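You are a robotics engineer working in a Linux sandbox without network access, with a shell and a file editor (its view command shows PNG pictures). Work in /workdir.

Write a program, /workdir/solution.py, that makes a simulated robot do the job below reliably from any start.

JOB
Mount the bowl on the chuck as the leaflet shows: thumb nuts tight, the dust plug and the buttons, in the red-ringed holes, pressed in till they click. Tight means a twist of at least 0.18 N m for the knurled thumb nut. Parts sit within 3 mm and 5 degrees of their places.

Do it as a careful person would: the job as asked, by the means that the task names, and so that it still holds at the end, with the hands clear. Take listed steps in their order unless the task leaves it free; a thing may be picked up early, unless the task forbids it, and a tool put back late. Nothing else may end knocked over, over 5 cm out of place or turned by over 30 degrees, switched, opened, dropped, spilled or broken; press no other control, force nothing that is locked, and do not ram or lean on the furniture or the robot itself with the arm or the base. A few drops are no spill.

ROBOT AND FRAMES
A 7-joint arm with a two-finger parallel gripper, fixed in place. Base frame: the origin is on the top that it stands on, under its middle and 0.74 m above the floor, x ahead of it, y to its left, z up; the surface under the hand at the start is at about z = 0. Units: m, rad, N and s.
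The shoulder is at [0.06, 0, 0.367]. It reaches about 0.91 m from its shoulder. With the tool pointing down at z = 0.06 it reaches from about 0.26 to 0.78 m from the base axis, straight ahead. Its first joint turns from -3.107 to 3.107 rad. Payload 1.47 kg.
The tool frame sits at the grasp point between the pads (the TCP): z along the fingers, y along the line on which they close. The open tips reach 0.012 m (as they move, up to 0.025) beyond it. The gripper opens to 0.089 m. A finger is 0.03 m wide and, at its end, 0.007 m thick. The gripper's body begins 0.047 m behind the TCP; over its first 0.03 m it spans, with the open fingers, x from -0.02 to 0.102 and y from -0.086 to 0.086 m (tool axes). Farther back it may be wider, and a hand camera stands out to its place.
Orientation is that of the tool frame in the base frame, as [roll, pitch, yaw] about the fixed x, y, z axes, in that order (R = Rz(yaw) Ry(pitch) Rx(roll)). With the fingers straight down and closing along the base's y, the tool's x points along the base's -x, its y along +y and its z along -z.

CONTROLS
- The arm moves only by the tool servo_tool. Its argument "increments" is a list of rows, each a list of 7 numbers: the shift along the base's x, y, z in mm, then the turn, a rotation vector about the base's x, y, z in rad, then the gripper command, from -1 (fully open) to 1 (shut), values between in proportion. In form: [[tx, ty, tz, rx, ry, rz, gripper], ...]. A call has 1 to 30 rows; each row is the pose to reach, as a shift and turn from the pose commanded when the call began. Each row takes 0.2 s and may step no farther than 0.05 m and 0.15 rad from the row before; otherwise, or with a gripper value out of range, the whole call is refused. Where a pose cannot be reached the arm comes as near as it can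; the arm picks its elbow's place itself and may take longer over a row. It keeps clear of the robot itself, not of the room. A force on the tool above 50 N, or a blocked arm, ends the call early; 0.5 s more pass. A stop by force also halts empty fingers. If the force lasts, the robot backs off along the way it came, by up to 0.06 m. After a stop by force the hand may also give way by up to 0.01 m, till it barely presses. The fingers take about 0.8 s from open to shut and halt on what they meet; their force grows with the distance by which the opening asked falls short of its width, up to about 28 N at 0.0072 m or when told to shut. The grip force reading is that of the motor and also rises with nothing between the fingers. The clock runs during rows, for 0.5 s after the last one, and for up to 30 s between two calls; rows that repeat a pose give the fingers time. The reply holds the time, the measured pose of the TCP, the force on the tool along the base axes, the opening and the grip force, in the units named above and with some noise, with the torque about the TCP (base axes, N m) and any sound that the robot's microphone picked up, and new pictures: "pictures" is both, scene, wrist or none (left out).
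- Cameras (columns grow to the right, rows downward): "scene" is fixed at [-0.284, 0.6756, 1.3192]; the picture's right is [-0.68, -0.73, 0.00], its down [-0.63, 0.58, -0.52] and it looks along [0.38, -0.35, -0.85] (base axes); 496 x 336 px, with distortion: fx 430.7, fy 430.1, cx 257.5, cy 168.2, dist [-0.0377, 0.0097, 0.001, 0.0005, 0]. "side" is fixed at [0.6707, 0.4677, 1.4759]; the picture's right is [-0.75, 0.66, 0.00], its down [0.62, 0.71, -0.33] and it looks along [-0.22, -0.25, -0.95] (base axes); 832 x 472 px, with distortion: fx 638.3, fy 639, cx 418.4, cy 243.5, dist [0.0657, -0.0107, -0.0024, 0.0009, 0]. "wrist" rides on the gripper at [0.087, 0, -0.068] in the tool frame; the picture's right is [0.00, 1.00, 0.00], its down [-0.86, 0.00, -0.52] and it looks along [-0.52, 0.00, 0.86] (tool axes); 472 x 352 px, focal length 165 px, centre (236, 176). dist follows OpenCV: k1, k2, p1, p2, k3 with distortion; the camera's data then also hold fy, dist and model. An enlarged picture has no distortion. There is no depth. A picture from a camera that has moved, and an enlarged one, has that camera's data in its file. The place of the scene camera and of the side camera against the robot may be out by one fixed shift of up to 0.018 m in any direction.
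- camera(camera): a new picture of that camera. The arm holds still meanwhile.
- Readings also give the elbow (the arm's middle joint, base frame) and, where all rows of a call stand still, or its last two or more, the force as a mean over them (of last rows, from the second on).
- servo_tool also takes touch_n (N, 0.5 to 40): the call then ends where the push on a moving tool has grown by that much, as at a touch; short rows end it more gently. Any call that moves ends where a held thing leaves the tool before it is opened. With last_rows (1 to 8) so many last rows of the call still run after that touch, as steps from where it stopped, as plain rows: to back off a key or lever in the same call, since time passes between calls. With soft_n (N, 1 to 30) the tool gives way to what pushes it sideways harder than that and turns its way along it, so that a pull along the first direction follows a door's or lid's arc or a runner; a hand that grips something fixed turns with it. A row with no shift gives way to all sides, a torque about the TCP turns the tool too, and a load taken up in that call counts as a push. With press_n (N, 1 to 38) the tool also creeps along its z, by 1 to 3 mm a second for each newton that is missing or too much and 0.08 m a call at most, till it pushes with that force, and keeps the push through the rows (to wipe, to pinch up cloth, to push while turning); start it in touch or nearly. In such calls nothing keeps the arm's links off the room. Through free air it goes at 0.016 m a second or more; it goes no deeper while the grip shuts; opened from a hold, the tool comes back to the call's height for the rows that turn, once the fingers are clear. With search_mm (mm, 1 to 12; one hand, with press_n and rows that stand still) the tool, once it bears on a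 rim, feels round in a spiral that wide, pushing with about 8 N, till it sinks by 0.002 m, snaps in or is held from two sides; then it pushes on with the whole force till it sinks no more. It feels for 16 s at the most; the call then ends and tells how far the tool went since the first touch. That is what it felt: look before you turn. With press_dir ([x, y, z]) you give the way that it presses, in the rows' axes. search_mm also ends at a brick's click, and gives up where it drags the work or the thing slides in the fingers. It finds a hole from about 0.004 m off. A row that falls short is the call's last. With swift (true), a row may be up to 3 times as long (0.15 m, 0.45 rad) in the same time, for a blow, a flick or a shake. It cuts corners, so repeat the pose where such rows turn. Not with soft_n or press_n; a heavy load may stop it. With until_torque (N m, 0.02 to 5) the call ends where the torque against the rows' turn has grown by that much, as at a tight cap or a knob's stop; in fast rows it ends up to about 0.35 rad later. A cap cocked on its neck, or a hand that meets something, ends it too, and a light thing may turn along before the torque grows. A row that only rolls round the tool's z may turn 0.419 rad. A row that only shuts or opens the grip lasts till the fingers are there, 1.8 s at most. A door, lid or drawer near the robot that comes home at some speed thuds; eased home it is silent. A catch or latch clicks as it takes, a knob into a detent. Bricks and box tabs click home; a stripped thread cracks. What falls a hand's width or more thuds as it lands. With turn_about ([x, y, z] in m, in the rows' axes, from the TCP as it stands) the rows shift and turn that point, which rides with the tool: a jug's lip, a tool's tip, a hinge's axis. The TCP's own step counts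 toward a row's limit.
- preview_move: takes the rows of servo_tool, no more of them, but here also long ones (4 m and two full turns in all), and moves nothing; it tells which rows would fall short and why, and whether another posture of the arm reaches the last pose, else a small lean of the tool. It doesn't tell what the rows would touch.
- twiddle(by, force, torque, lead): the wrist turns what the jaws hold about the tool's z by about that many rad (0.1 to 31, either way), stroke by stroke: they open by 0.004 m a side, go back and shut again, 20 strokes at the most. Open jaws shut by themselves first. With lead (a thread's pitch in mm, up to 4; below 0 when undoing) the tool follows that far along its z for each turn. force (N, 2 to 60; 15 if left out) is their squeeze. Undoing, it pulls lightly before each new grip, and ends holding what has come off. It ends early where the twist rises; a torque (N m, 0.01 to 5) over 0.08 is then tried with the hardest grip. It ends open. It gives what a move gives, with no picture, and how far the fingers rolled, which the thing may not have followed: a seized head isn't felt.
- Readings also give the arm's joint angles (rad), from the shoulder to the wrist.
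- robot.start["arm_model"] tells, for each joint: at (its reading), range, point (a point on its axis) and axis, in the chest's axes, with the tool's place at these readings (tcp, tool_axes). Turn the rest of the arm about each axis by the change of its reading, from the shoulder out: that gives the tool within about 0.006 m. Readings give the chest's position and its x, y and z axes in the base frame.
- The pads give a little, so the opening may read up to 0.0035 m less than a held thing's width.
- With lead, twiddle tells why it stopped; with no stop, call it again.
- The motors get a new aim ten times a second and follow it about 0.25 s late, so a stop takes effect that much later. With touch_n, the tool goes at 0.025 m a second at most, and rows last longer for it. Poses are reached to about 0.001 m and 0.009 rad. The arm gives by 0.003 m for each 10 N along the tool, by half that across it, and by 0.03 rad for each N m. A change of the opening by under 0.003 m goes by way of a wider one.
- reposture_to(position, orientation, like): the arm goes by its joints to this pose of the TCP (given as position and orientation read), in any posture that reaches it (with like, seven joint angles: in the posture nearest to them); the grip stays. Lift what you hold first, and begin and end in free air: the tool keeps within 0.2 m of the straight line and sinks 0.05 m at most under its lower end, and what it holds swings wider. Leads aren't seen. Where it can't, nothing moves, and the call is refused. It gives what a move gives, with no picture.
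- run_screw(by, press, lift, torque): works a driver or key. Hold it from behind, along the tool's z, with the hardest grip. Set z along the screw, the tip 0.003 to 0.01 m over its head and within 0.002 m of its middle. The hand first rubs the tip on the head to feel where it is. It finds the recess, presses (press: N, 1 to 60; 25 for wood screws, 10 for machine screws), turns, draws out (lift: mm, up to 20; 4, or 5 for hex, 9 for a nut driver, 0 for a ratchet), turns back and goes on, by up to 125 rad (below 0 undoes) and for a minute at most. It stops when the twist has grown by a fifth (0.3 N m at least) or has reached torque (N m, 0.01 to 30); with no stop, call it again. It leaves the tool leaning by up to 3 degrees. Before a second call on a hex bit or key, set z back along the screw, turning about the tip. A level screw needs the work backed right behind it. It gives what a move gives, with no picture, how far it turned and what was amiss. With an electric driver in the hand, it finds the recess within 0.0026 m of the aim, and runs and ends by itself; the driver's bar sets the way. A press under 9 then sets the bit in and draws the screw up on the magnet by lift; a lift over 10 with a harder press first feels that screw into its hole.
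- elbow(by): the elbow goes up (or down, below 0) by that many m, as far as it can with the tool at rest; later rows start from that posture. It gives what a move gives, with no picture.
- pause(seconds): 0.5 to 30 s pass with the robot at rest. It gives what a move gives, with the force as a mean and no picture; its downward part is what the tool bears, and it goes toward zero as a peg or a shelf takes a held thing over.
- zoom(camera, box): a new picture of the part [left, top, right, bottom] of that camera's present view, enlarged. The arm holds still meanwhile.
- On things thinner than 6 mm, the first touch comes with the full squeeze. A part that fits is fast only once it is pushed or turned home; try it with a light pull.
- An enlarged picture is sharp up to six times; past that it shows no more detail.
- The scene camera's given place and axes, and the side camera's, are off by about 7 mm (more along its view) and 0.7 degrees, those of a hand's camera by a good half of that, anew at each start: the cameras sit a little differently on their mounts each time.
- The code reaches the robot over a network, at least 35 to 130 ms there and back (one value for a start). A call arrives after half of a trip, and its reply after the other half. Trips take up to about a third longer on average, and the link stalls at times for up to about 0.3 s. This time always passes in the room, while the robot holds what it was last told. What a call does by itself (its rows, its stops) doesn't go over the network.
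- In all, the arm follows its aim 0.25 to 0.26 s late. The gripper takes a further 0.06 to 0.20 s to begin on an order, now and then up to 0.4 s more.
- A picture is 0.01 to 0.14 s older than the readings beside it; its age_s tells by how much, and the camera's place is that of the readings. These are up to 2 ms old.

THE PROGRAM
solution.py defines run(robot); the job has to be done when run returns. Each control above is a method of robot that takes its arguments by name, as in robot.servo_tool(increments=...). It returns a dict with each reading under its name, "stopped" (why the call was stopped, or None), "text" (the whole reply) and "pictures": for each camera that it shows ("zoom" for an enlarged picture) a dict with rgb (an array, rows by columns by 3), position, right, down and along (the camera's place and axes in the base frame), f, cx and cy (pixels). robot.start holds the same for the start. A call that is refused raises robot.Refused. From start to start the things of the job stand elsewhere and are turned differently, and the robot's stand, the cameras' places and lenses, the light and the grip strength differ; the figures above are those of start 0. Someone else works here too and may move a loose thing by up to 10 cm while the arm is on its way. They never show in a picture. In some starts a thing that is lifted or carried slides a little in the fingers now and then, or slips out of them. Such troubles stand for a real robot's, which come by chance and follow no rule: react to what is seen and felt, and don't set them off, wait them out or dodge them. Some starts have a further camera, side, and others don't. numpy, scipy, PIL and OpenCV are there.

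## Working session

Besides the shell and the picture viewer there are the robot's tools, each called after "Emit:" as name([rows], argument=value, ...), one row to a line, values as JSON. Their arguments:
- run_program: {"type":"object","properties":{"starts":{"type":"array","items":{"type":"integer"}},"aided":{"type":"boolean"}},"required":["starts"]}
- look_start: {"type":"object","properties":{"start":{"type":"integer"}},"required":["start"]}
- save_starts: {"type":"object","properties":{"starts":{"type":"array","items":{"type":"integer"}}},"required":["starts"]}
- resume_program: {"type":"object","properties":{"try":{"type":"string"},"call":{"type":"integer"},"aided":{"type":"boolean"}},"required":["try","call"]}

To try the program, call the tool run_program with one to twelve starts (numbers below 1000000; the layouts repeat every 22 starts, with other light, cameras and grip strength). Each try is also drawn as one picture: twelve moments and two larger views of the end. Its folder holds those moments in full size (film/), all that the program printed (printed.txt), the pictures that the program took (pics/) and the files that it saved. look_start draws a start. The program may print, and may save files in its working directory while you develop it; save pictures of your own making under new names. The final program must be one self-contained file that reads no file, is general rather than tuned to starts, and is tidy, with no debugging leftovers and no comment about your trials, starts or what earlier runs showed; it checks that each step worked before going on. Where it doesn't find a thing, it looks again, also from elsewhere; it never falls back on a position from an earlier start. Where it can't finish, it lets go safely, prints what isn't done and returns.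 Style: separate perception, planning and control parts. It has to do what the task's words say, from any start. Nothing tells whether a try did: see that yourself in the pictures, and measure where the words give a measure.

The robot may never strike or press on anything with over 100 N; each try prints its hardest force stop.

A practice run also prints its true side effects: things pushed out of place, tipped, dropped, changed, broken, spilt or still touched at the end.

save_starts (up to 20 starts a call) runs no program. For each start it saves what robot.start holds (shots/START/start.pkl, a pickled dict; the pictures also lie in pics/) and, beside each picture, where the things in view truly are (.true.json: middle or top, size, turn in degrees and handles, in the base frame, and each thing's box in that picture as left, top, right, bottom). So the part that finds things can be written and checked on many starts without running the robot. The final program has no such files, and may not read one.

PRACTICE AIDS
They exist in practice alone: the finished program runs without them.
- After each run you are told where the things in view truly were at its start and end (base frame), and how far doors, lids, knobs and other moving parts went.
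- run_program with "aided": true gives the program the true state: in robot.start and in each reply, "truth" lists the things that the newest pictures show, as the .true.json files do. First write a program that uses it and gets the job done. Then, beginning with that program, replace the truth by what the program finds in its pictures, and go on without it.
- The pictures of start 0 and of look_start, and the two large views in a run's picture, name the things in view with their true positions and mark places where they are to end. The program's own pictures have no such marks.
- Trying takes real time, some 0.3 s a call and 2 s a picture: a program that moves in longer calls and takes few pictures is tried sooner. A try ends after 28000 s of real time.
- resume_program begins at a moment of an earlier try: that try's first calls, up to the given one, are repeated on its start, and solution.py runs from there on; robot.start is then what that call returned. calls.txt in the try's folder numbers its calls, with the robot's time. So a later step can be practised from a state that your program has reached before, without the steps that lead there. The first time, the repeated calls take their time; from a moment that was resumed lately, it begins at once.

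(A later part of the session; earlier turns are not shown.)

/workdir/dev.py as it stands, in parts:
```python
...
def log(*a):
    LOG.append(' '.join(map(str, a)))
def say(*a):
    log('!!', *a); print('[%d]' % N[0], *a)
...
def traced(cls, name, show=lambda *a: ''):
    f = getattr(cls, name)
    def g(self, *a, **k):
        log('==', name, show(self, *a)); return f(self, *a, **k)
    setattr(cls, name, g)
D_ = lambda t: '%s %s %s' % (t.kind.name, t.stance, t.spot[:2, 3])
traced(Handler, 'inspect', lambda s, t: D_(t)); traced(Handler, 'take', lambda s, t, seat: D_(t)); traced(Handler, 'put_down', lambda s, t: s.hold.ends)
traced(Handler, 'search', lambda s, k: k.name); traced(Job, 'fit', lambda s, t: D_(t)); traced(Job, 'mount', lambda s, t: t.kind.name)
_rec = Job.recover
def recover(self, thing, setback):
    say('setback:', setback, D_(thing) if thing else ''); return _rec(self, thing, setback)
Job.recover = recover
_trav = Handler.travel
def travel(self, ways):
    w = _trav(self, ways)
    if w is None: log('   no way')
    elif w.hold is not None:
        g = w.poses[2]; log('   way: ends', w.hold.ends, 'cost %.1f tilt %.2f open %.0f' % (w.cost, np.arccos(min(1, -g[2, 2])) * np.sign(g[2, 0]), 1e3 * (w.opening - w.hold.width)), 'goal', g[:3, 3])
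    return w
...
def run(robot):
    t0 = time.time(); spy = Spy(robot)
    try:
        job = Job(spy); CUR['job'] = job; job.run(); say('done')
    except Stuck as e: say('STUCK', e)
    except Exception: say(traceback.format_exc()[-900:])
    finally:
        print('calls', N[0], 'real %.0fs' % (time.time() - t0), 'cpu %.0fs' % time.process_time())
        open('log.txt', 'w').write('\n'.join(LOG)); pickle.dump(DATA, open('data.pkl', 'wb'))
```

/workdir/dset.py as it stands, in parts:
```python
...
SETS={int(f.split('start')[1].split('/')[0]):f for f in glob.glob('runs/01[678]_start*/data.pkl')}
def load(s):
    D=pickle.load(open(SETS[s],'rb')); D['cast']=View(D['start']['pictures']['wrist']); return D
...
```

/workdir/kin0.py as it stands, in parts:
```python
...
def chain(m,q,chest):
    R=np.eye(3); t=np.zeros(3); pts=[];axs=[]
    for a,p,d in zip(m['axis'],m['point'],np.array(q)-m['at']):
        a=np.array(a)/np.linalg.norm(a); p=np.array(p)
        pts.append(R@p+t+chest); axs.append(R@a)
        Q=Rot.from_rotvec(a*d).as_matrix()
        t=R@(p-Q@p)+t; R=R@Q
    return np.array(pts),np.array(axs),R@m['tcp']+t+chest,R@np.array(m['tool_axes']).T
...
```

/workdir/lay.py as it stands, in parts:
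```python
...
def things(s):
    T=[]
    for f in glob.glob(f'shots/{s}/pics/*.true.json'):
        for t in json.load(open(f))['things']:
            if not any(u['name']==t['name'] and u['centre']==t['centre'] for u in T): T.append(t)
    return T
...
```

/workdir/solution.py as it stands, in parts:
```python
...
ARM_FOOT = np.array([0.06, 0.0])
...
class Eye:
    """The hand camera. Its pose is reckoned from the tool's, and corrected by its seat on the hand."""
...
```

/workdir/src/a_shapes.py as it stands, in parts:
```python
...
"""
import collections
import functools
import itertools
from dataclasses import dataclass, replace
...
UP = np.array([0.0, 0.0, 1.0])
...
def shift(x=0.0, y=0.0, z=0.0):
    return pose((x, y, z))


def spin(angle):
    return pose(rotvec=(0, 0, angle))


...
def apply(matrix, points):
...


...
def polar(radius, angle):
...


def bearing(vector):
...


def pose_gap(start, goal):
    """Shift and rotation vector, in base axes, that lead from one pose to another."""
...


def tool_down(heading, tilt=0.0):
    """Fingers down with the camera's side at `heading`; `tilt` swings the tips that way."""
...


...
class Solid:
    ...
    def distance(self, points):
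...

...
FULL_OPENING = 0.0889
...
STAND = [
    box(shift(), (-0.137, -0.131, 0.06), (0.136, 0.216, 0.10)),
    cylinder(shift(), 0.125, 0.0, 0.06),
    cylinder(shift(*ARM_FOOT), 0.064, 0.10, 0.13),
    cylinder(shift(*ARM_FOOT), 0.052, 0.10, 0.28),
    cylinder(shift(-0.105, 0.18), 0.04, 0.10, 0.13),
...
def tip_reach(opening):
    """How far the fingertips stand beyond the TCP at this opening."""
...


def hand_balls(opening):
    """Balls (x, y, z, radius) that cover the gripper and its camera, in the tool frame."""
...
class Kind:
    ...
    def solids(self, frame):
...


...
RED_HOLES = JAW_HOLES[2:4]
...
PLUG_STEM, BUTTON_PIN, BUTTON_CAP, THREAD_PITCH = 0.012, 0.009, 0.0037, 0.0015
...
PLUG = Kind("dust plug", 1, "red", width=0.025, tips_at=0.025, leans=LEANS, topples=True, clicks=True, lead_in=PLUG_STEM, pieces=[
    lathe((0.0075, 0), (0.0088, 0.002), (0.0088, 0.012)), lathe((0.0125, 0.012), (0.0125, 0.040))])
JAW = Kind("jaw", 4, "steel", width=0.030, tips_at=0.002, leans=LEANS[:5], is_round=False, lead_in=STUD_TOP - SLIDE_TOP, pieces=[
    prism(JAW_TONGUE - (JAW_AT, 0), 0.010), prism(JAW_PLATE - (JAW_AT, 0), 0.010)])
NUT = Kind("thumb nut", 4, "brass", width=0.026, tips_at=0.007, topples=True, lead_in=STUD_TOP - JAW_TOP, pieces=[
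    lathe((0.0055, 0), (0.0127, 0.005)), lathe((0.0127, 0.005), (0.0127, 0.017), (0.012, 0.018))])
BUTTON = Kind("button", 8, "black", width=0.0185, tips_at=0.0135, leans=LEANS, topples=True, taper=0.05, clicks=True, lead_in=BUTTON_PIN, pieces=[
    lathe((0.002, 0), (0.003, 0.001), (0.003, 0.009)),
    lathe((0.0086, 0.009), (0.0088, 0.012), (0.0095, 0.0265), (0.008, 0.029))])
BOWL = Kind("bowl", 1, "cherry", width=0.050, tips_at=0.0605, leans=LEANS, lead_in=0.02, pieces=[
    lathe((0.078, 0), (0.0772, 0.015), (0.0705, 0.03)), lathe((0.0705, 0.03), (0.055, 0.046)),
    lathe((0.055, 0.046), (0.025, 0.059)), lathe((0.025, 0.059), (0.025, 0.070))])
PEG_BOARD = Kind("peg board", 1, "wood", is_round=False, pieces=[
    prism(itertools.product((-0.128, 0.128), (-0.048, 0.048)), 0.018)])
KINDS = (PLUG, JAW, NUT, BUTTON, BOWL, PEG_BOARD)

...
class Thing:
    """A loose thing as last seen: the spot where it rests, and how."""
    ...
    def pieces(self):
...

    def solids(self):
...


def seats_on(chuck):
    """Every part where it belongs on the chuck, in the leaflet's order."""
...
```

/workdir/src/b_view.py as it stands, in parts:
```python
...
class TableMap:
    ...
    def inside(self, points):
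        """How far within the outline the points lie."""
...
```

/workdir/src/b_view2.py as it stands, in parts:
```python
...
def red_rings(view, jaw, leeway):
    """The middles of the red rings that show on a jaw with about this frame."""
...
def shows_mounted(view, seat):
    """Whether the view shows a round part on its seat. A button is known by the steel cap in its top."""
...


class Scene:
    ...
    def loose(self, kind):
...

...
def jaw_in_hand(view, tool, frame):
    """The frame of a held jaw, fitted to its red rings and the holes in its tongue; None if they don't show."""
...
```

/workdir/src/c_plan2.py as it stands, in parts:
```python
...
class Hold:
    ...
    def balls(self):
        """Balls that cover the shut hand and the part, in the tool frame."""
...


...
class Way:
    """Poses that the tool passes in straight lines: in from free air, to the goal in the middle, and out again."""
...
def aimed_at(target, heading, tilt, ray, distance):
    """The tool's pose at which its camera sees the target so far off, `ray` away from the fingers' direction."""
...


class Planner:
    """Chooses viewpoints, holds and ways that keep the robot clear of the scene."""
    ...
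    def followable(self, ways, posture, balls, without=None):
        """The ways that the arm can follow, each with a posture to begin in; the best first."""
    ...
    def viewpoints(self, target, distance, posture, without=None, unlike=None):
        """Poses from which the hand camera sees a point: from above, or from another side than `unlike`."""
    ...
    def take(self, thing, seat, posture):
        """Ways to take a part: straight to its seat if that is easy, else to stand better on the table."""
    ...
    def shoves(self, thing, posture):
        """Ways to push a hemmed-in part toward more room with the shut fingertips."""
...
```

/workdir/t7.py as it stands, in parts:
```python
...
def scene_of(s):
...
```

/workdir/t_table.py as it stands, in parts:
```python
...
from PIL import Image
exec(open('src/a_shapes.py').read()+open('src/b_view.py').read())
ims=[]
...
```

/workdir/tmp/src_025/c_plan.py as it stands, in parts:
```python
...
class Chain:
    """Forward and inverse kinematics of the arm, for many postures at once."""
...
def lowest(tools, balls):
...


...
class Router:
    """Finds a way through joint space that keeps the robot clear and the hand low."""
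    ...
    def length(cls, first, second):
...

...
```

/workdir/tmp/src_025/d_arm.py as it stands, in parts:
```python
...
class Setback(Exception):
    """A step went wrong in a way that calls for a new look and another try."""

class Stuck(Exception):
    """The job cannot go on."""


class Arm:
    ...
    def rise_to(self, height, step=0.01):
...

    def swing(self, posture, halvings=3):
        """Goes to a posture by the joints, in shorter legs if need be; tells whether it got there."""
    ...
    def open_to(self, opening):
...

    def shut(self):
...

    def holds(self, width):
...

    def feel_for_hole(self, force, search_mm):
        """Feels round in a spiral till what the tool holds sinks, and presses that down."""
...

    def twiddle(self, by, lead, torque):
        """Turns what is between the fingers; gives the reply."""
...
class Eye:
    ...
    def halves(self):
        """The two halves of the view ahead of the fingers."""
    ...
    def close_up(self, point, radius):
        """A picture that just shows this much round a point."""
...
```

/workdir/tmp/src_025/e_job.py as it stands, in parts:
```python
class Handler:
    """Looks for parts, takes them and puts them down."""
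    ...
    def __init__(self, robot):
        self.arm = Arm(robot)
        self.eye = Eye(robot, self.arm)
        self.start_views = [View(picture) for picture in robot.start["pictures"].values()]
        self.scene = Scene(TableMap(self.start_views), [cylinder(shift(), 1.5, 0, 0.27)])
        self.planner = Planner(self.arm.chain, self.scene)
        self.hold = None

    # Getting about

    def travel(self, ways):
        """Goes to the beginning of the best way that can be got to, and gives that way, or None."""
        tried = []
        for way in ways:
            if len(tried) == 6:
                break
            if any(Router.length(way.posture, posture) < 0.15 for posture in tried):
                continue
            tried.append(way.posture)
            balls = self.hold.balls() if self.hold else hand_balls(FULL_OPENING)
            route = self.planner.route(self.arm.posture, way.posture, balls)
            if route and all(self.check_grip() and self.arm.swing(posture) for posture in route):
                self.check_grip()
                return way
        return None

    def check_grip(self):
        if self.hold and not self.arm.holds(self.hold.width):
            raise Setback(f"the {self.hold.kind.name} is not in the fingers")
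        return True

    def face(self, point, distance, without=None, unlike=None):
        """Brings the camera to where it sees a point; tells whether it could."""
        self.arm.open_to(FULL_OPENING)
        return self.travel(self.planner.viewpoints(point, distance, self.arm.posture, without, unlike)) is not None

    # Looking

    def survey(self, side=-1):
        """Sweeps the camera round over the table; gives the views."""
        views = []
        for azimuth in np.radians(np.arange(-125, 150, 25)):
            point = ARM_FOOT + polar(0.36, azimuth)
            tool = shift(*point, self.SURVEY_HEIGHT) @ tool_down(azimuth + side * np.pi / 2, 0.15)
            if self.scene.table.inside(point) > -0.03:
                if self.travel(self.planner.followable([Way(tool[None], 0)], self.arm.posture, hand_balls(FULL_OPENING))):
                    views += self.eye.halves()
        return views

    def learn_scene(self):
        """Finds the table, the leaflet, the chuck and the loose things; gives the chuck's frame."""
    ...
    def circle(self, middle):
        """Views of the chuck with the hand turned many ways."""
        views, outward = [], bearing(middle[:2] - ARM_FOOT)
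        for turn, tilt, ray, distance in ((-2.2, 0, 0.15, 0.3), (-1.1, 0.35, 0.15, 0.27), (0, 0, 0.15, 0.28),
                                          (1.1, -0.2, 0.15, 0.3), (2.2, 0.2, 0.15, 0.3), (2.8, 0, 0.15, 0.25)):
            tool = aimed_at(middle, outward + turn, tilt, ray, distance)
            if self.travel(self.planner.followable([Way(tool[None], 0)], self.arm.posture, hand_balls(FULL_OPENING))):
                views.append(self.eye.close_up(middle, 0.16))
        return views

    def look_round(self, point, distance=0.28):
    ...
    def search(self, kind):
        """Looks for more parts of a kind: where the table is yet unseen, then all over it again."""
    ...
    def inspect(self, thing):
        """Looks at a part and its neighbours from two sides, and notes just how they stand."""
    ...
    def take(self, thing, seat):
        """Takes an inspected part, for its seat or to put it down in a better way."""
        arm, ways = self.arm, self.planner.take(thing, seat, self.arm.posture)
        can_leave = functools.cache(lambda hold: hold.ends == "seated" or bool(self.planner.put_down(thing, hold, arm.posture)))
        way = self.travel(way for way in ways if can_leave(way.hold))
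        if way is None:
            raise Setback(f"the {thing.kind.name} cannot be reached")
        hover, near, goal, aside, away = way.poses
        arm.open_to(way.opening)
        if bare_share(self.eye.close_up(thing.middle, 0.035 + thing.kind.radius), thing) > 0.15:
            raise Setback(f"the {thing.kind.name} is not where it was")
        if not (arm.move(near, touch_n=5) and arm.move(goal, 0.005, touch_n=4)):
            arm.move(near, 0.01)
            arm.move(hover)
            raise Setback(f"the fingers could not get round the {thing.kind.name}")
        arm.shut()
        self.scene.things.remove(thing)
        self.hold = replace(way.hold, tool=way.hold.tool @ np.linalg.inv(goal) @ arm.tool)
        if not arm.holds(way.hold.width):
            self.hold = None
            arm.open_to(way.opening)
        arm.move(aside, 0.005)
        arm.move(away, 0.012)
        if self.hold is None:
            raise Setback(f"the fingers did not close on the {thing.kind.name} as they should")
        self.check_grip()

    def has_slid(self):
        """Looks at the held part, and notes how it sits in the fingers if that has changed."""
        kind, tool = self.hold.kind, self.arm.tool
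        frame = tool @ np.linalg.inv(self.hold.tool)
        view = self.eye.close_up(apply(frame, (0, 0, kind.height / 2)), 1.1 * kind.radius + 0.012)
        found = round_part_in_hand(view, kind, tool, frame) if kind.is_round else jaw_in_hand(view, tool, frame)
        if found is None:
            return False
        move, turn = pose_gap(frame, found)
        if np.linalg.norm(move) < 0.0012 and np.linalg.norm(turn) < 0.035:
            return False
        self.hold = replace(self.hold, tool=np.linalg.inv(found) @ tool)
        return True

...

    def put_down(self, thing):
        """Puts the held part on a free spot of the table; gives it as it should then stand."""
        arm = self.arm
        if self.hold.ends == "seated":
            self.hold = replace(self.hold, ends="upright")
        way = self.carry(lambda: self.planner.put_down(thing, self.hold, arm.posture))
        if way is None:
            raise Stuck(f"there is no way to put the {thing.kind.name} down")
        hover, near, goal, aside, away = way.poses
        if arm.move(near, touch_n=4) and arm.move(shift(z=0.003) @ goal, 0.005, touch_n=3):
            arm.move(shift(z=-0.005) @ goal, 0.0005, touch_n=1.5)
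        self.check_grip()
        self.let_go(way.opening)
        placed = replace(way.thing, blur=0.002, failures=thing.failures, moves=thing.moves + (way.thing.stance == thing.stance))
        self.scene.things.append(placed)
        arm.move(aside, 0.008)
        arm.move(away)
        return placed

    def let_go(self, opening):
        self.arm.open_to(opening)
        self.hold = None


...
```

```bash
cd /workdir && cat > t20.py <<'E'
from t7 import *
rng=np.random.default_rng(int(sys.argv[1]))
for s in map(int,sys.argv[2:]):
    D,sc=scene_of(s); ch=Chain(D['start']); pl=Planner(ch,sc); q=np.array([0,0,0,2,0,1.1,0]); seats=seats_on(D['C'])
    sc.things=[t for t in sc.things if t.kind not in (JAW,PLUG)]; sc.mounted=seats[:5]; base=list(sc.things); n=0; res=collections.Counter(); T=[]
    while n<16:
        o=base[rng.integers(len(base))]; p=o.spot[:2,3]+polar(rng.uniform(0,.1),rng.uniform(0,7))
        k=(BUTTON,NUT)[rng.integers(2)]; th=Thing(k,shift(*p)@spin(rng.uniform(0,7)),rng.choice(['lying','lying','upright']))
        sc.things=[t for t in base if t is not o or not o.kind.topples]
        pts=np.vstack(th.pieces()); G=[x.distance(pts).min() for x in sc.solids()+STAND]; gap=min(G)
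        if not 0<gap<.006 or sc.table.inside(p)<.03: continue
        n+=1; sc.things.append(th); t0=time.time(); w=pl.take(th,seats[9 if k is BUTTON else 5],q)
        if w: res['take']+=1; continue
        t0=time.time(); w=pl.shoves(th,q); T.append(time.time()-t0); res['shove' if w else 'none']+=1
        if not w or w[0].cost>4: print('  ',k.name,th.stance,p.round(3),'%.0f'%np.degrees(th.heading),'gap %.1f'%(gap*1e3),'to chuck %.3f'%np.linalg.norm(p-D['C'][:2,3]),np.sort(G)[:3].round(3),w and round(w[0].cost,1))
    print(s,dict(res),np.round(T,1))
E
python -c "
from dset import *; print(sorted(SETS))"; (timeout 560 python t20.py 1 0 4 6 7 > tmp/o1.txt 2>&1 &  timeout 560 python t20.py 2 2 10 12 14 > tmp/o2.txt 2>&1; wait); cat tmp/o1.txt tmp/o2.txt
```

```text
[0, 1, 2, 4, 5, 6, 7, 10, 12, 14, 16]
0 {'take': 11, 'shove': 5} [1.7 1.1 2.  1.3 2. ]
   thumb nut lying [ 0.38  -0.075] -28 gap 0.4 to chuck 0.153 [0.    0.007 0.014] []
   button lying [0.489 0.01 ] 156 gap 3.7 to chuck 0.170 [0.004 0.005 0.011] []
   thumb nut lying [ 0.381 -0.078] 61 gap 1.5 to chuck 0.157 [0.002 0.008 0.02 ] 4.5
   button lying [0.482 0.006] -139 gap 1.1 to chuck 0.165 [0.001 0.002 0.01 ] []
   button upright [0.465 0.043] 49 gap 4.0 to chuck 0.138 [0.004 0.012 0.013] []
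   thumb nut lying [0.478 0.049] 11 gap 1.2 to chuck 0.149 [0.001 0.003 0.01 ] 4.1
4 {'take': 4, 'none': 4, 'shove': 8} [0.6 0.3 0.7 1.  0.4 1.3 0.9 0.4 0.6 0.8 1.  0.5]
   button lying [0.133 0.06 ] 30 gap 2.1 to chuck 0.225 [0.002 0.041 0.085] []
   button lying [ 0.295 -0.282] -33 gap 2.0 to chuck 0.454 [0.002 0.008 0.01 ] []
   thumb nut upright [0.392 0.047] -20 gap 0.2 to chuck 0.138 [0.    0.002 0.002] []
6 {'none': 3, 'shove': 8, 'take': 5} [0.2 1.2 0.5 0.5 1.  1.7 0.1 1.7 1.9 0.4 1.2]
   button lying [ 0.174 -0.183] 109 gap 1.0 to chuck 0.297 [0.001 0.047 0.053] 5.1
   button lying [ 0.172 -0.258] -129 gap 0.6 to chuck 0.364 [0.001 0.023 0.029] 5.1
7 {'shove': 7, 'take': 9} [0.8 1.6 1.3 0.3 0.6 1.4 0.4]
   thumb nut lying [ 0.249 -0.43 ] -89 gap 3.4 to chuck 0.251 [0.003 0.03  0.037] 4.1
   thumb nut lying [ 0.21 -0.34] -92 gap 0.8 to chuck 0.175 [0.001 0.009 0.013] []
2 {'shove': 8, 'take': 7, 'none': 1} [2.  0.7 1.5 2.1 1.5 1.9 0.4 2.  1.4]
   button lying [0.337 0.422] -104 gap 3.4 to chuck 0.141 [0.003 0.022 0.022] []
   thumb nut lying [0.318 0.65 ] 1 gap 4.3 to chuck 0.332 [0.004 0.029 0.096] []
   thumb nut lying [0.504 0.332] 139 gap 3.2 to chuck 0.274 [0.003 0.004 0.01 ] []
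   button lying [0.36  0.375] -80 gap 2.0 to chuck 0.137 [0.002 0.013 0.013] []
10 {'take': 8, 'shove': 4, 'none': 4} [0.9 0.3 1.4 1.1 1.  0.7 0.2 0.5]
   button lying [0.132 0.023] -80 gap 0.2 to chuck 0.225 [0.    0.041 0.072] []
   button upright [0.15  0.124] -96 gap 3.6 to chuck 0.137 [0.004 0.011 0.031] []
   thumb nut lying [0.156 0.108] 146 gap 4.7 to chuck 0.143 [0.005 0.012 0.038] []
   button lying [0.344 0.071] -124 gap 0.9 to chuck 0.167 [0.001 0.006 0.007] []
12 {'none': 4, 'take': 7, 'shove': 5} [0.3 1.4 1.4 0.6 1.9 1.  1.4 0.4 0.9]
   thumb nut lying [0.763 0.617] -75 gap 4.8 to chuck 0.519 [0.005 0.017 0.039] []
14 {'take': 10, 'shove': 5, 'none': 1} [2.  0.4 1.4 1.1 0.9 1.2]
```

```bash
cd /workdir && python - <<'E'
p='src/e_job.py'; s=open(p).read()

s=s.replace('''        if way is None:
            raise Setback(f"the {thing.kind.name} cannot be reached")
''','''        if way is None:
            raise HemmedIn(f"the {thing.kind.name} cannot be reached")
''')
s=s.replace("thing.kind.radius), thing) > 0.15:","thing.kind.radius), thing) > 0.3:")

a=s.index('    def has_slid'); b=s.index('    def put_down')
s=s[:a]+'''    def jaw_has_slid(self):
        """Looks at the held jaw, and notes how it sits in the fingers if that has changed."""
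        tool = self.arm.tool
        frame = tool @ np.linalg.inv(self.hold.tool)
        found = jaw_in_hand(self.eye.close_up(frame[:3, 3], 1.1 * JAW.radius + 0.012), tool, frame)
        move, turn = pose_gap(frame, frame if found is None else found)
        if np.linalg.norm(move) < 0.0012 and np.linalg.norm(turn) < 0.035:
            return False
        self.hold = replace(self.hold, tool=np.linalg.inv(found) @ tool)
        return True

    def carry(self, plan):
        """Carries the held part to the beginning of the best of the planned ways; gives that way, or None.

        A jaw may tip in the fingers. The other parts hang straight, and how far they sank is felt when they land."""
        for _ in range(4):
            way = self.travel(plan())
            if way is None or self.hold.kind is not JAW or not self.jaw_has_slid():
                break
        return way

'''+s[b:]
s=s.replace('''        if arm.move(near, touch_n=4) and arm.move(shift(z=0.003) @ goal, 0.005, touch_n=3):''','''        if arm.move(near, touch_n=4) and arm.move(shift(z=0.006) @ goal, 0.005, touch_n=3):''')

s=s.replace('''    def let_go(self, opening):''','''    def make_room(self, thing):
        """Pushes a hemmed-in part toward more room, or else takes away the small part next to it."""
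        way = self.travel(self.planner.shoves(thing, self.arm.posture))
        if way is not None:
            _, near, start, end, aside, away = way.poses
            self.arm.shut()
            if self.arm.move(near, touch_n=5) and self.arm.move(start, 0.005, touch_n=3):
                self.arm.move(end, 0.003, touch_n=8)
            self.arm.move(self.arm.aim + aside - end if self.arm.tool[2, 3] < aside[2, 3] else aside, 0.008)
            self.arm.rise_to(away[2, 3])
            return
        gaps = {other: np.linalg.norm(other.middle - thing.middle) - other.kind.radius
                for other in self.scene.things if other is not thing and other.kind is not PEG_BOARD}
        other = min(gaps, key=lambda other: gaps[other] + 0.02 * other.failures, default=None)
        if other is not None and gaps[other] < 0.06 + thing.kind.radius:
            other.failures += 1
            self.inspect(other)
            self.take(other, None)
            self.put_down(other)

    def let_go(self, opening):''')
open(p,'w').write(s)
p='src/d_arm.py'; s=open(p).read()
s=s.replace('''class Stuck(''','''class HemmedIn(Setback):
    """The fingers have no room round a part."""


class Stuck(''')
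open(p,'w').write(s)
E
```

```text
(no output)
```

```bash
cd /workdir && python - <<'E'
p='src/e_job.py'; s=open(p).read()
a=s.index('    def travel'); b=s.index('    # Looking')
s=s[:a]+'''    def travel(self, ways):
        """Goes to the beginning of the best way that can be got to, and gives that way, or None."""
        arm, tried = self.arm, []
        for way in ways:
            if len(tried) == 6:
                break
            if any(Router.length(way.posture, posture) < 0.15 for posture in tried):
                continue
            tried.append(way.posture)
            opening = min(arm.asked_opening, way.opening)
            route = self.planner.route(arm.posture, way.posture, self.hold.balls() if self.hold else hand_balls(opening))
            if not route:
                continue
            arm.open_to(opening)
            if all(self.check_grip() and arm.swing(posture) for posture in route) and self.check_grip():
                if not self.hold:
                    arm.open_to(way.opening)
                return way
        return None

    def check_grip(self):
        if self.hold and not self.arm.holds(self.hold.width):
            raise Setback(f"the {self.hold.kind.name} is not in the fingers")
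        return True

    def go_to(self, tool):
        """Brings the open hand to a pose in free air; tells whether it could."""
        ways = self.planner.followable([Way(tool[None], 0)], self.arm.posture, hand_balls(FULL_OPENING))
        return self.travel(ways) is not None

    def face(self, point, distance, without=None, unlike=None):
        """Brings the camera to where it sees a point; tells whether it could."""
        return self.travel(self.planner.viewpoints(point, distance, self.arm.posture, without, unlike)) is not None

'''+s[b:]
s=s.replace('''            if self.scene.table.inside(point) > -0.03:
                if self.travel(self.planner.followable([Way(tool[None], 0)], self.arm.posture, hand_balls(FULL_OPENING))):
                    views += self.eye.halves()
''','''            if self.scene.table.inside(point) > -0.03 and self.go_to(tool):
                views += self.eye.halves()
''')
s=s.replace('''            tool = aimed_at(middle, outward + turn, tilt, ray, distance)
            if self.travel(self.planner.followable([Way(tool[None], 0)], self.arm.posture, hand_balls(FULL_OPENING))):
''','''            if self.go_to(aimed_at(middle, outward + turn, tilt, ray, distance)):
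''')
s=s.replace('''        self.hold = None

    # Getting''','''        self.hold = self.taken = None

    # Getting''')
s=s.replace('''        hover, near, goal, aside, away = way.poses
        arm.open_to(way.opening)
        if bare''','''        hover, near, goal, aside, away = way.poses
        if bare''')
s=s.replace('''        self.hold = replace(way.hold, tool=way.hold.tool @ np.linalg.inv(goal) @ arm.tool)
''','''        self.hold, self.taken = replace(way.hold, tool=way.hold.tool @ np.linalg.inv(goal) @ arm.tool), thing
''')
a=s.index('    def put_down')
s=s[:a]+'''    def put_down(self):
        """Puts the held part on a free spot of the table; gives it as it should then stand."""
        arm, thing = self.arm, self.taken
        if self.hold.ends == "seated":
            self.hold = replace(self.hold, ends="upright")
        way = self.carry(lambda: self.planner.put_down(thing, self.hold, arm.posture))
        if way is None:
            raise Stuck(f"there is no way to put the {thing.kind.name} down")
        _, near, goal, aside, away = way.poses
        if arm.move(near, touch_n=4) and arm.move(shift(z=0.006) @ goal, 0.005, touch_n=3):
            arm.move(shift(z=-0.005) @ goal, 0.0005, touch_n=1.5)
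        self.check_grip()
        self.let_go(way.opening)
        moves = thing.moves + (way.thing.stance == thing.stance)
        placed = replace(way.thing, blur=0.002, failures=thing.failures, moves=moves)
        self.scene.things.append(placed)
        arm.move(aside, 0.008)
        arm.move(away)
        return placed

    def let_go(self, opening):
        self.arm.open_to(opening)
        self.hold = None

    def make_room(self, thing):
        """Pushes a hemmed-in part toward more room, or else takes away the part next to it."""
        arm = self.arm
        way = self.travel(self.planner.shoves(thing, arm.posture))
        if way is not None:
            _, near, start, end, aside, away = way.poses
            if arm.move(near, touch_n=5) and arm.move(start, 0.005, touch_n=3):
                arm.move(end, 0.003, touch_n=8)
            arm.move(shift(*pose_gap(end, aside)[0]) @ arm.aim, 0.008)
            arm.rise_to(away[2, 3])
            return
        gaps = {other: np.linalg.norm(other.middle - thing.middle) - other.kind.radius - thing.kind.radius
                for other in self.scene.things if other is not thing and other.kind is not PEG_BOARD}
        other = min(gaps, key=lambda other: gaps[other] + 0.02 * other.failures, default=None)
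        if other is not None and gaps[other] < 0.06:
            other.failures += 1
            self.inspect(other)
            self.take(other, None)
            self.put_down()

    def recover(self, thing, setback):
        """Empties the hand after a setback with a part, and looks again at where it happened."""
        thing.failures += 1
        place = thing.spot[:3, 3]
        while self.hold or setback:
            hemmed_in, setback = isinstance(setback, HemmedIn), None
            if self.hold and not self.arm.holds(self.hold.width):
                self.hold, place = None, self.arm.tool[:3, 3] * (1, 1, 0)
            with contextlib.suppress(Setback):
                self.arm.rise_to(0.2 if self.hold else 0.13)
                if self.hold:
                    place = self.put_down().spot[:3, 3]
                elif hemmed_in:
                    self.make_room(thing)
        self.look_round(place + 0.01 * UP)

    def stand_clear(self):
        """Sets down what the hand still holds, and lifts the hand."""
        with contextlib.suppress(Setback, Stuck):
            if self.hold:
                self.put_down()
        if self.hold:
            self.arm.move(shift(z=-lowest(self.arm.tool[None], self.hold.balls())[0]) @ self.arm.aim, 0.005, touch_n=3)
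            self.let_go(self.hold.width + 0.01)
        self.arm.rise_to(0.3, 0.02)


class Job(Handler):
    """The leaflet's steps."""

    def run(self):
        self.chuck = self.learn_scene()
        self.seats = seats_on(self.chuck)
        self.clear_round_chuck()
        for seat in self.seats:
            if seat is self.seats_of(BUTTON)[0]:
                self.find_red_holes()
            self.mount(seat)

    def seats_of(self, kind):
        return [seat for seat in self.seats if seat.kind is kind]

    def left_to_do(self):
        mounted = collections.Counter(seat.kind for seat in self.scene.mounted)
        return [f"{kind.name} ({kind.count - mounted[kind]})" for kind in PARTS if mounted[kind] < kind.count]

    def from_chuck(self, thing):
        return np.linalg.norm(thing.spot[:2, 3] - self.chuck[:2, 3])

    def clear_round_chuck(self):
        """Moves away the small parts that would be hard to get at once the jaws are on."""
        for thing in self.scene.loose(NUT) + self.scene.loose(BUTTON):
            if self.from_chuck(thing) > 0.2 or thing not in self.scene.things:
                continue
            try:
                self.inspect(thing)
                self.scene.mounted = self.seats[:-1]
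                ways = self.planner.take(thing, self.seats_of(thing.kind)[0], self.arm.posture)
                self.scene.mounted = []
                if not ways or ways[0].cost > 4:
                    self.take(thing, None)
                    self.put_down()
            except Setback as setback:
                self.recover(thing, setback)

    def mount(self, seat):
        """Finds a part for the seat, stands it up if need be, and makes it fast there."""
        kind, thing = seat.kind, None
        for _ in range(16):
            if not self.scene.loose(kind):
                self.search(kind)
            if thing not in self.scene.things:
                thing = min(self.scene.loose(kind), key=lambda thing: (thing.failures, self.from_chuck(thing)))
            try:
                self.inspect(thing)
                self.take(thing, seat)
                if self.hold.ends == "seated":
                    return self.fit(seat)
                thing = self.put_down()
            except Setback as setback:
                self.recover(thing, setback)
                thing = None
        raise Stuck(f"a {kind.name} could not be mounted")

    def fit(self, seat):
        """Brings the held part to its seat, makes it fast there, and checks that it is."""
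        arm, kind, clicks = self.arm, seat.kind, self.arm.clicks
        for _ in range(2):
            way = self.carry(lambda: self.planner.seat(seat, [self.hold], arm.posture))
            if way is None:
                raise Setback(f"the {kind.name} cannot be brought over its seat")
            if self.insert(kind, way.poses[2]):
                break
            self.withdraw(way, 0.004)
        else:
            raise Setback(f"the {kind.name} does not go onto its seat")
        if kind is NUT:
            self.screw_down(seat, way)
        else:
            self.let_go(way.opening)
            self.withdraw(way)
            if kind.clicks and arm.clicks == clicks:
                self.press_home(seat)
            self.confirm(seat)
        self.scene.mounted.append(seat)

    def withdraw(self, way, step=0.008):
        self.arm.move(shift(z=way.poses[-1][2, 3] - self.arm.aim[2, 3]) @ self.arm.aim, step)

    def insert(self, kind, goal):
        """Lowers the held part onto its stud or into its hole; tells whether it went in."""
        arm, clicks = self.arm, self.arm.clicks

        def left():
            self.check_grip()
            return arm.tool[2, 3] - goal[2, 3]

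        if not arm.move(shift(z=kind.lead_in + 0.008) @ goal, 0.005, touch_n=4):
            return False
        arm.move(shift(z=-0.004) @ goal, 0.001, touch_n=3)
        if kind is NUT:
            if left() > kind.lead_in - 0.001:
                arm.feel_for_hole(8, 3)
            return left() < kind.lead_in + 0.002
        within = 0.003 if kind is JAW else 0.55 * kind.lead_in
        for _ in range(2):
            if left() > within and arm.clicks == clicks:
                arm.feel_for_hole(8 if kind is BOWL else 12, 4)
            if kind.clicks and left() < kind.lead_in and arm.clicks == clicks:
                arm.move(shift(z=-0.008) @ goal, 0.001, touch_n=18)
        return left() < within or arm.clicks > clicks

    def screw_down(self, seat, way):
        """Turns the nut on its stud till it is tight, and feels whether it is down on its jaw."""
        goal = way.poses[2]
        for _ in range(3):
            tight = self.tighten(goal)
            self.let_go(NUT.width + 0.008)
            self.withdraw(way)
            excess = self.press_top(seat, 3)
            if excess < -0.002:
                raise Setback("the thumb nut is not on its stud")
            if tight and excess < 0.0015:
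                return
            self.arm.open_to(NUT.width + 0.012)
            self.arm.move(way.poses[-1])
            self.arm.move(shift(z=excess) @ goal, 0.005, touch_n=4)
        raise Stuck("a thumb nut does not get tight on its jaw")

    def tighten(self, goal):
        """Turns the nut down, with the tool no lower than at the goal; tells whether it got tight."""
        for torque in (0.25,) * 5 + (0.21,) * 2:
            following = self.arm.tool[2, 3] > goal[2, 3] + 0.001
            stopped = self.arm.twiddle(31, 1000 * THREAD_PITCH if following else 0.1, torque)["stopped"]
            if stopped:
                return "torque" in stopped
        return False

    def press_home(self, seat):
        """Presses on a part that is in its hole till it clicks, or is felt to be all the way down."""
        clicks = self.arm.clicks
        for force in (25, 35):
            excess = self.press_top(seat, force)
            if self.arm.clicks > clicks:
                return
        if excess > 0.001:
            raise Stuck(f"a {seat.kind.name} does not click home")

    def press_top(self, seat, force):
        """Presses on a mounted part with the shut fingertips; gives how far it stands over its seat."""
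        arm, top = self.arm, seat.frame[2, 3] + seat.kind.height
        arm.shut()
        goal = shift(*seat.frame[:2, 3], top + tip_reach(0)) @ tool_down(bearing(arm.tool[:, 0]))
        start = shift(z=arm.aim[2, 3] - goal[2, 3]) @ goal
        arm.move(start)
        if arm.move(shift(z=0.004) @ goal, 0.005, touch_n=4 if force < 4 else 6):
            arm.move(shift(z=-0.002 - 0.0004 * force) @ goal, 0.001, touch_n=force)
        excess = arm.tool[2, 3] - goal[2, 3]
        arm.move(start, 0.015)
        return excess

    def views_of(self, point, radius, without):
        """Pictures of a place on the chuck, each from another side, for as long as they are asked for."""
        sight = None
        for _ in range(3):
            if self.face(point, 0.12 + radius, without, sight):
                view = self.eye.close_up(point, radius)
                sight = (point - view.position) / np.linalg.norm(point - view.position)
                yield view

    def confirm(self, seat):
        """Looks whether the part that was just let go is on its seat."""
        if seat.kind is JAW:
            self.look_at_rings(seat)
            return
        radius = 0.02 + seat.kind.radius
        views = itertools.chain([self.eye.close_up(seat.middle, radius)], self.views_of(seat.middle, radius, seat))
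        self.scene.mounted.append(seat)
        seen = any(shows_mounted(view, seat) for view in views)
        self.scene.mounted.pop()
        if not seen:
            raise Setback(f"the {seat.kind.name} is not on its seat")

    def look_at_rings(self, jaw):
        """The middles of the red rings of a jaw on its seat."""
        for view in self.views_of(apply(jaw.frame, RED_HOLES.mean(0)), 0.05, jaw):
            rings = red_rings(view, jaw.frame, 0.004)
            if all(ring is not None for ring in rings):
                return rings
        raise Stuck("a jaw's red rings are not where they belong")

    def find_red_holes(self):
        """Puts the buttons' seats into the red rings, and the bowl's in the middle of them."""
        rings = [ring for jaw in self.seats_of(JAW) for ring in self.look_at_rings(jaw)]
        for button, ring in zip(self.seats_of(BUTTON), rings):
            button.spot = shift(*ring - BUTTON_PIN * UP)
        self.seats_of(BOWL)[0].spot[:2, 3] = np.mean(rings, 0)[:2]


def run(robot):
    job = Job(robot)
    try:
        job.run()
    except (Stuck, robot.Refused) as trouble:
        print(f"Stopped, as {trouble}. Not mounted: {', '.join(job.left_to_do())}.")
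    job.stand_clear()
'''
open(p,'w').write(s)
p='src/a_shapes.py'; s=open(p).read()
s=s.replace("import collections\n","import collections\nimport contextlib\n")
s=s.replace("KINDS = (PLUG, JAW, NUT, BUTTON, BOWL, PEG_BOARD)","PARTS = (PLUG, JAW, NUT, BUTTON, BOWL)\nKINDS = (*PARTS, PEG_BOARD)")
open(p,'w').write(s)
E
```

```text
(no output)
```

```bash
cd /workdir && python - <<'E'
p='src/e_job.py'; s=open(p).read()
s=s.replace("touch_n=4 if force < 4 else 6","touch_n=4")
s=s.replace('''        if kind is NUT:
            self.screw_down(seat, way)
        else:
            self.let_go(way.opening)
            self.withdraw(way)
            if kind.clicks and arm.clicks == clicks:
                self.press_home(seat)
            self.confirm(seat)
        self.scene.mounted.append(seat)
''','''        if kind is NUT:
            self.screw_down(seat, way)
        else:
            self.let_go(way.opening)
            self.withdraw(way)
        if kind.clicks and arm.clicks == clicks:
            self.press_home(seat)
        self.scene.mounted.append(seat)
        if kind is JAW:
            self.look_at_rings(seat)
        elif kind is not NUT and not self.is_seen_on(seat):
            self.scene.mounted.remove(seat)
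            raise Setback(f"the {kind.name} is not on its seat")
''')
a=s.index('    def confirm'); b=s.index('    def look_at_rings')
s=s[:a]+'''    def is_seen_on(self, seat):
        """Looks whether the part that was just let go is on its seat."""
        radius = 0.02 + seat.kind.radius
        views = itertools.chain([self.eye.close_up(seat.middle, radius)], self.views_of(seat.middle, radius, seat))
        return any(shows_mounted(view, seat) for view in views)

'''+s[b:]
s=s.replace('''            if self.hold and not self.arm.holds(self.hold.width):
                self.hold, place = None, self.arm.tool[:3, 3] * (1, 1, 0)
            with contextlib.suppress(Setback):
                self.arm.rise_to(0.2 if self.hold else 0.13)
''','''            if self.hold and not self.still_holds():
                place = self.arm.tool[:3, 3] * (1, 1, 0)
            with contextlib.suppress(Setback):
                self.arm.rise_to(0.2 if self.hold else 0.13)
''')
s=s.replace('''    def recover(self''','''    def still_holds(self):
        """Whether the taken part is between the fingers at all, if perhaps turned."""
        self.hold = replace(self.hold, width=self.arm.opening) if self.hold and self.arm.opening > 0.002 else None
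        return self.hold is not None

    def recover(self''')
s=s.replace('''            if self.hold:
                self.put_down()
        if self.hold:
''','''            if self.still_holds():
                self.put_down()
        if self.still_holds():
''')
open(p,'w').write(s)

s=open('dev.py').read()
s=s.replace("lambda s, t: s.hold.ends)","lambda s: s.hold.ends); traced(Handler, 'make_room')")
s=s.replace("_rec = Job.recover","_rec = Handler.recover").replace("Job.recover = recover","Handler.recover = recover")
s=s.replace('''    elif w.hold is not None:''','''    elif len(w.poses) == 6: log('   shove', w.poses[2][:3, 3], w.poses[3][:3, 3], 'cost %.1f' % w.cost)
    elif w.hold is not None:''')
s=s.replace("job.run(); say('done')","main(job); say('done')").replace("except Stuck as e: say('STUCK', e)","except Stuck as e: say('STUCK', e, job.left_to_do())")
s=s.replace("    finally:\n","    finally:\n        try: job.stand_clear()\n        except Exception: say(traceback.format_exc()[-400:])\n")
open('dev.py','w').write(s)
open('devx.py','w').write('''def main(job): job.run()
def keep(tag, job, *more):
    DATA.append(dict(tag=tag, pic=CUR['pic'], tool=job.arm.tool.copy(), opening=job.arm.opening, cam=job.eye.mount @ job.eye.seat,
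                     cast=job.eye.lens.cast, level=job.eye.lens.level, truth=CUR.get('truth'), call=N[0], more=more))
_slid = Handler.jaw_has_slid
def has_slid(self):
    k, before = self.hold.kind, self.hold.tool.copy(); r = _slid(self)
    keep('hand', self, k.name, before)
    if r:
        m, t = pose_gap(np.linalg.inv(before), np.linalg.inv(self.hold.tool)); log('   slid', k.name, np.round(m * 1e3, 1), 'pitch %.1f' % np.degrees(t[1]))
    return r
Handler.jaw_has_slid = has_slid
_sm = shows_mounted
def shows_mounted(view, seat):
    c = _sm(view, seat); keep('seat', CUR['job'], seat.kind.name, seat.frame)
    if not c: say('not seen', seat.kind.name)
    return c
_rr = red_rings
def red_rings(view, jaw, leeway):
    r = _rr(view, jaw, leeway)
    if leeway < .005: log('   rings', [None if x is None else np.round(1e3 * (apply(np.linalg.inv(jaw), x) - h)[:2], 1) for x, h in zip(r, RED_HOLES)]); keep('rings', CUR['job'], jaw)
    return r
_pt = Job.press_top
def press_top(self, seat, force):
    e = _pt(self, seat, force); log('   top excess %.1f' % (e * 1e3), seat.kind.name, force); return e
Job.press_top = press_top
_ins = Job.insert
def insert(self, kind, goal):
    n = N[0]; ok = _ins(self, kind, goal); log('   insert', kind.name, ok, 'calls', N[0] - n, 'off', np.round(1e3 * (self.arm.tool - goal)[:3, 3], 1))
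    if not ok: say('insert failed', kind.name)
    return ok
Job.insert = insert
_cu = Eye.close_up
def close_up(self, point, radius):
    v = _cu(self, point, radius); v.call = N[0]; v.rec = dict(pic=CUR['pic'], tool=self.arm.tool.copy(), opening=self.arm.opening, cam=self.mount @ self.seat, cast=self.lens.cast, level=self.lens.level, truth=CUR.get('truth'), call=N[0]); return v
Eye.close_up = close_up
_me = measure
def measure(views, guess, leeway, fine=True):
    t, m = _me(views, guess, leeway, fine)
    if fine:
        tr = [x for v in views for x in v.rec['truth'] or [] if np.linalg.norm(np.array(x['centre']) - t.middle) < .012]
        log('   measured', t.stance, '%.2f' % m, 'head %.0f' % np.degrees(t.heading), 'true tilt %s err %s' % (tr[0]['tilt'], np.round(1e3 * (t.middle - tr[0]['centre']), 1)) if tr else '')
        if guess.kind.topples: DATA.append(dict(tag='measure', kind=guess.kind.name, guess=guess.spot, recs=[v.rec for v in views], true=tr[0] if tr else None, found=(t.stance, t.spot)))
    return t, m
''')
open('devdrop.py','w').write('''
def main(job):
    job.chuck = job.learn_scene(); job.seats = seats_on(job.chuck); arm = job.arm
    rng = np.random.default_rng(int(1e4 * abs(job.chuck[1, 3])))
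    thing = None
    for n in range(30):
        kind = NUT if n < 22 else PLUG if n < 26 else BUTTON
        if thing not in job.scene.things or thing.kind is not kind:
            if not job.scene.loose(kind): job.search(kind)
            thing = min(job.scene.loose(kind), key=lambda t: (t.failures, abs(np.linalg.norm(t.spot[:2, 3] - ARM_FOOT) - .45)))
        try:
            job.inspect(thing); was = thing.stance
            job.take(thing, job.seats_of(kind)[0])
            if job.hold.ends != 'seated': thing = job.put_down(); continue
            ways = job.planner.put_down(thing, replace(job.hold, ends='upright'), arm.posture)
            way = job.travel(ways)
            spot = way.thing.spot[:3, 3]; tilt = rng.choice([0.3, 0.6, 0.9, 1.1, -0.35]); h = bearing(arm.tool[:, 0])
            goal = shift(*spot + (0.05 + 0.03 * rng.random() + 0.03 * (tilt > .8)) * UP) @ tool_down(h, tilt)
            arm.move(shift(z=arm.aim[2, 3] - goal[2, 3]) @ goal, touch_n=5); arm.move(goal, touch_n=5); job.let_go(0.05); log('   dropped', tilt)
            arm.rise_to(0.13); job.look_round(spot + .01 * UP)
            thing = min(job.scene.loose(kind), key=lambda t: np.linalg.norm(t.spot[:3, 3] - spot), default=None)
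        except Setback as e:
            job.recover(thing, e); thing = None
''')
E
cat > mk.sh <<'E'
#!/bin/bash
cd /workdir
if [ "$1" = final ]; then cat src/[a-e]_*.py > solution.py
else cat src/[a-e]_*.py > solution.py; cat devx.py $1 > tmp/x.py; sed '/^#DEVX/{r tmp/x.py
d}' dev.py >> solution.py; fi
python -c "compile(open('solution.py').read(),'s','exec')" && wc -l solution.py; python -m pyflakes solution.py 2>/dev/null | grep -v redefinition | head
E
./mk.sh devdrop.py; python - <<'E'
import json,glob
print(json.load(open(sorted(glob.glob('/workdir/shots/5/pics/*wrist.true.json'))[0]))) if glob.glob('/workdir/shots/5/pics/*wrist.true.json') else print(glob.glob('/workdir/shots/5/*'))
E
```

```text
1991 solution.py
{'time_s': 0.0, 'things': [{'name': 'bowl jaw', 'centre': [0.241, 0.138, 0.005], 'size': [0.143, 0.106, 0.01], 'yaw': -11.0, 'tilt': 0, 'foot_top_z': [0.0, 0.01], 'box': [278, 0, 323, 41]}, {'name': 'bowl jaw', 'centre': [0.096, 0.382, 0.005], 'size': [0.143, 0.106, 0.01], 'yaw': 169.0, 'tilt': 0, 'foot_top_z': [0.0, 0.01]}, {'name': 'bowl jaw', 'centre': [0.453, 0.144, 0.005], 'size': [0.143, 0.106, 0.01], 'yaw': 58.0, 'tilt': 0, 'foot_top_z': [0.0, 0.01], 'box': [259, 91, 315, 149]}, {'name': 'bowl jaw', 'centre': [0.382, 0.377, 0.005], 'size': [0.143, 0.106, 0.01], 'yaw': -66.0, 'tilt': 0, 'foot_top_z': [0.0, 0.01], 'box': [367, 50, 455, 119]}, {'name': 'upturned cherry bowl', 'centre': [0.42, -0.37, 0.035], 'size': [0.156, 0.156, 0.07], 'yaw': -90.0, 'tilt': 0, 'foot_top_z': [0.0, 0.07], 'box': [0, 61, 69, 147]}, {'name': 'red dust plug', 'centre': [0.107, -0.404, 0.02], 'size': [0.025, 0.025, 0.04], 'yaw': -78.0, 'tilt': 0, 'foot_top_z': [0.0, 0.04]}, {'name': 'knurled thumb nut', 'centre': [0.507, -0.137, 0.009], 'size': [0.026, 0.026, 0.018], 'yaw':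 -44.0, 'tilt': 0, 'foot_top_z': [0.0, 0.018], 'box': [143, 144, 157, 156]}, {'name': 'rubber button', 'centre': [0.486, -0.206, 0.015], 'size': [0.019, 0.019, 0.029], 'yaw': 3.0, 'tilt': 0, 'foot_top_z': [0.0, 0.029], 'box': [106, 137, 120, 148]}, {'name': 'rubber button', 'centre': [0.229, -0.529, 0.015], 'size': [0.019, 0.019, 0.029], 'yaw': -92.0, 'tilt': 0, 'foot_top_z': [0.0, 0.029]}, {'name': 'knurled thumb nut', 'centre': [0.371, -0.489, 0.009], 'size': [0.026, 0.026, 0.018], 'yaw': -119.0, 'tilt': 0, 'foot_top_z': [0.0, 0.018]}, {'name': 'rubber button', 'centre': [0.5, -0.078, 0.015], 'size': [0.019, 0.019, 0.029], 'yaw': -50.0, 'tilt': 0, 'foot_top_z': [0.0, 0.029], 'box': [169, 143, 180, 154]}, {'name': 'rubber button', 'centre': [0.436, -0.191, 0.015], 'size': [0.019, 0.019, 0.029], 'yaw': -9.0, 'tilt': 0, 'foot_top_z': [0.0, 0.029], 'box': [103, 112, 119, 124]}, {'name': 'knurled thumb nut', 'centre': [0.454, -0.145, 0.009], 'size': [0.026, 0.026, 0.018], 'yaw': -116.0, 'tilt': 0, 'foot_top_z': [0.0, 0.018], 'box': [132, 119, 147, 133]}, {'name': 'rubber button', 'centre': [0.312, -0.306, 0.009], 'size': [0.019, 0.019, 0.029], 'yaw': -79.0, 'tilt': 87, 'foot_top_z': [-0.005, 0.023], 'box': [6, 26, 30, 50]}, {'name': 'rubber button', 'centre': [0.277, -0.162, 0.009], 'size': [0.019, 0.019, 0.029], 'yaw': -7.0, 'tilt': 87, 'foot_top_z': [-0.003, 0.02], 'box': [79, 0, 104, 17]}, {'name': 'knurled thumb nut', 'centre': [0.554, -0.192, 0.009], 'size': [0.026, 0.026, 0.018], 'yaw': -63.0, 'tilt': 0, 'foot_top_z': [0.0, 0.018], 'box': [125, 163, 139, 175]}]}
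```

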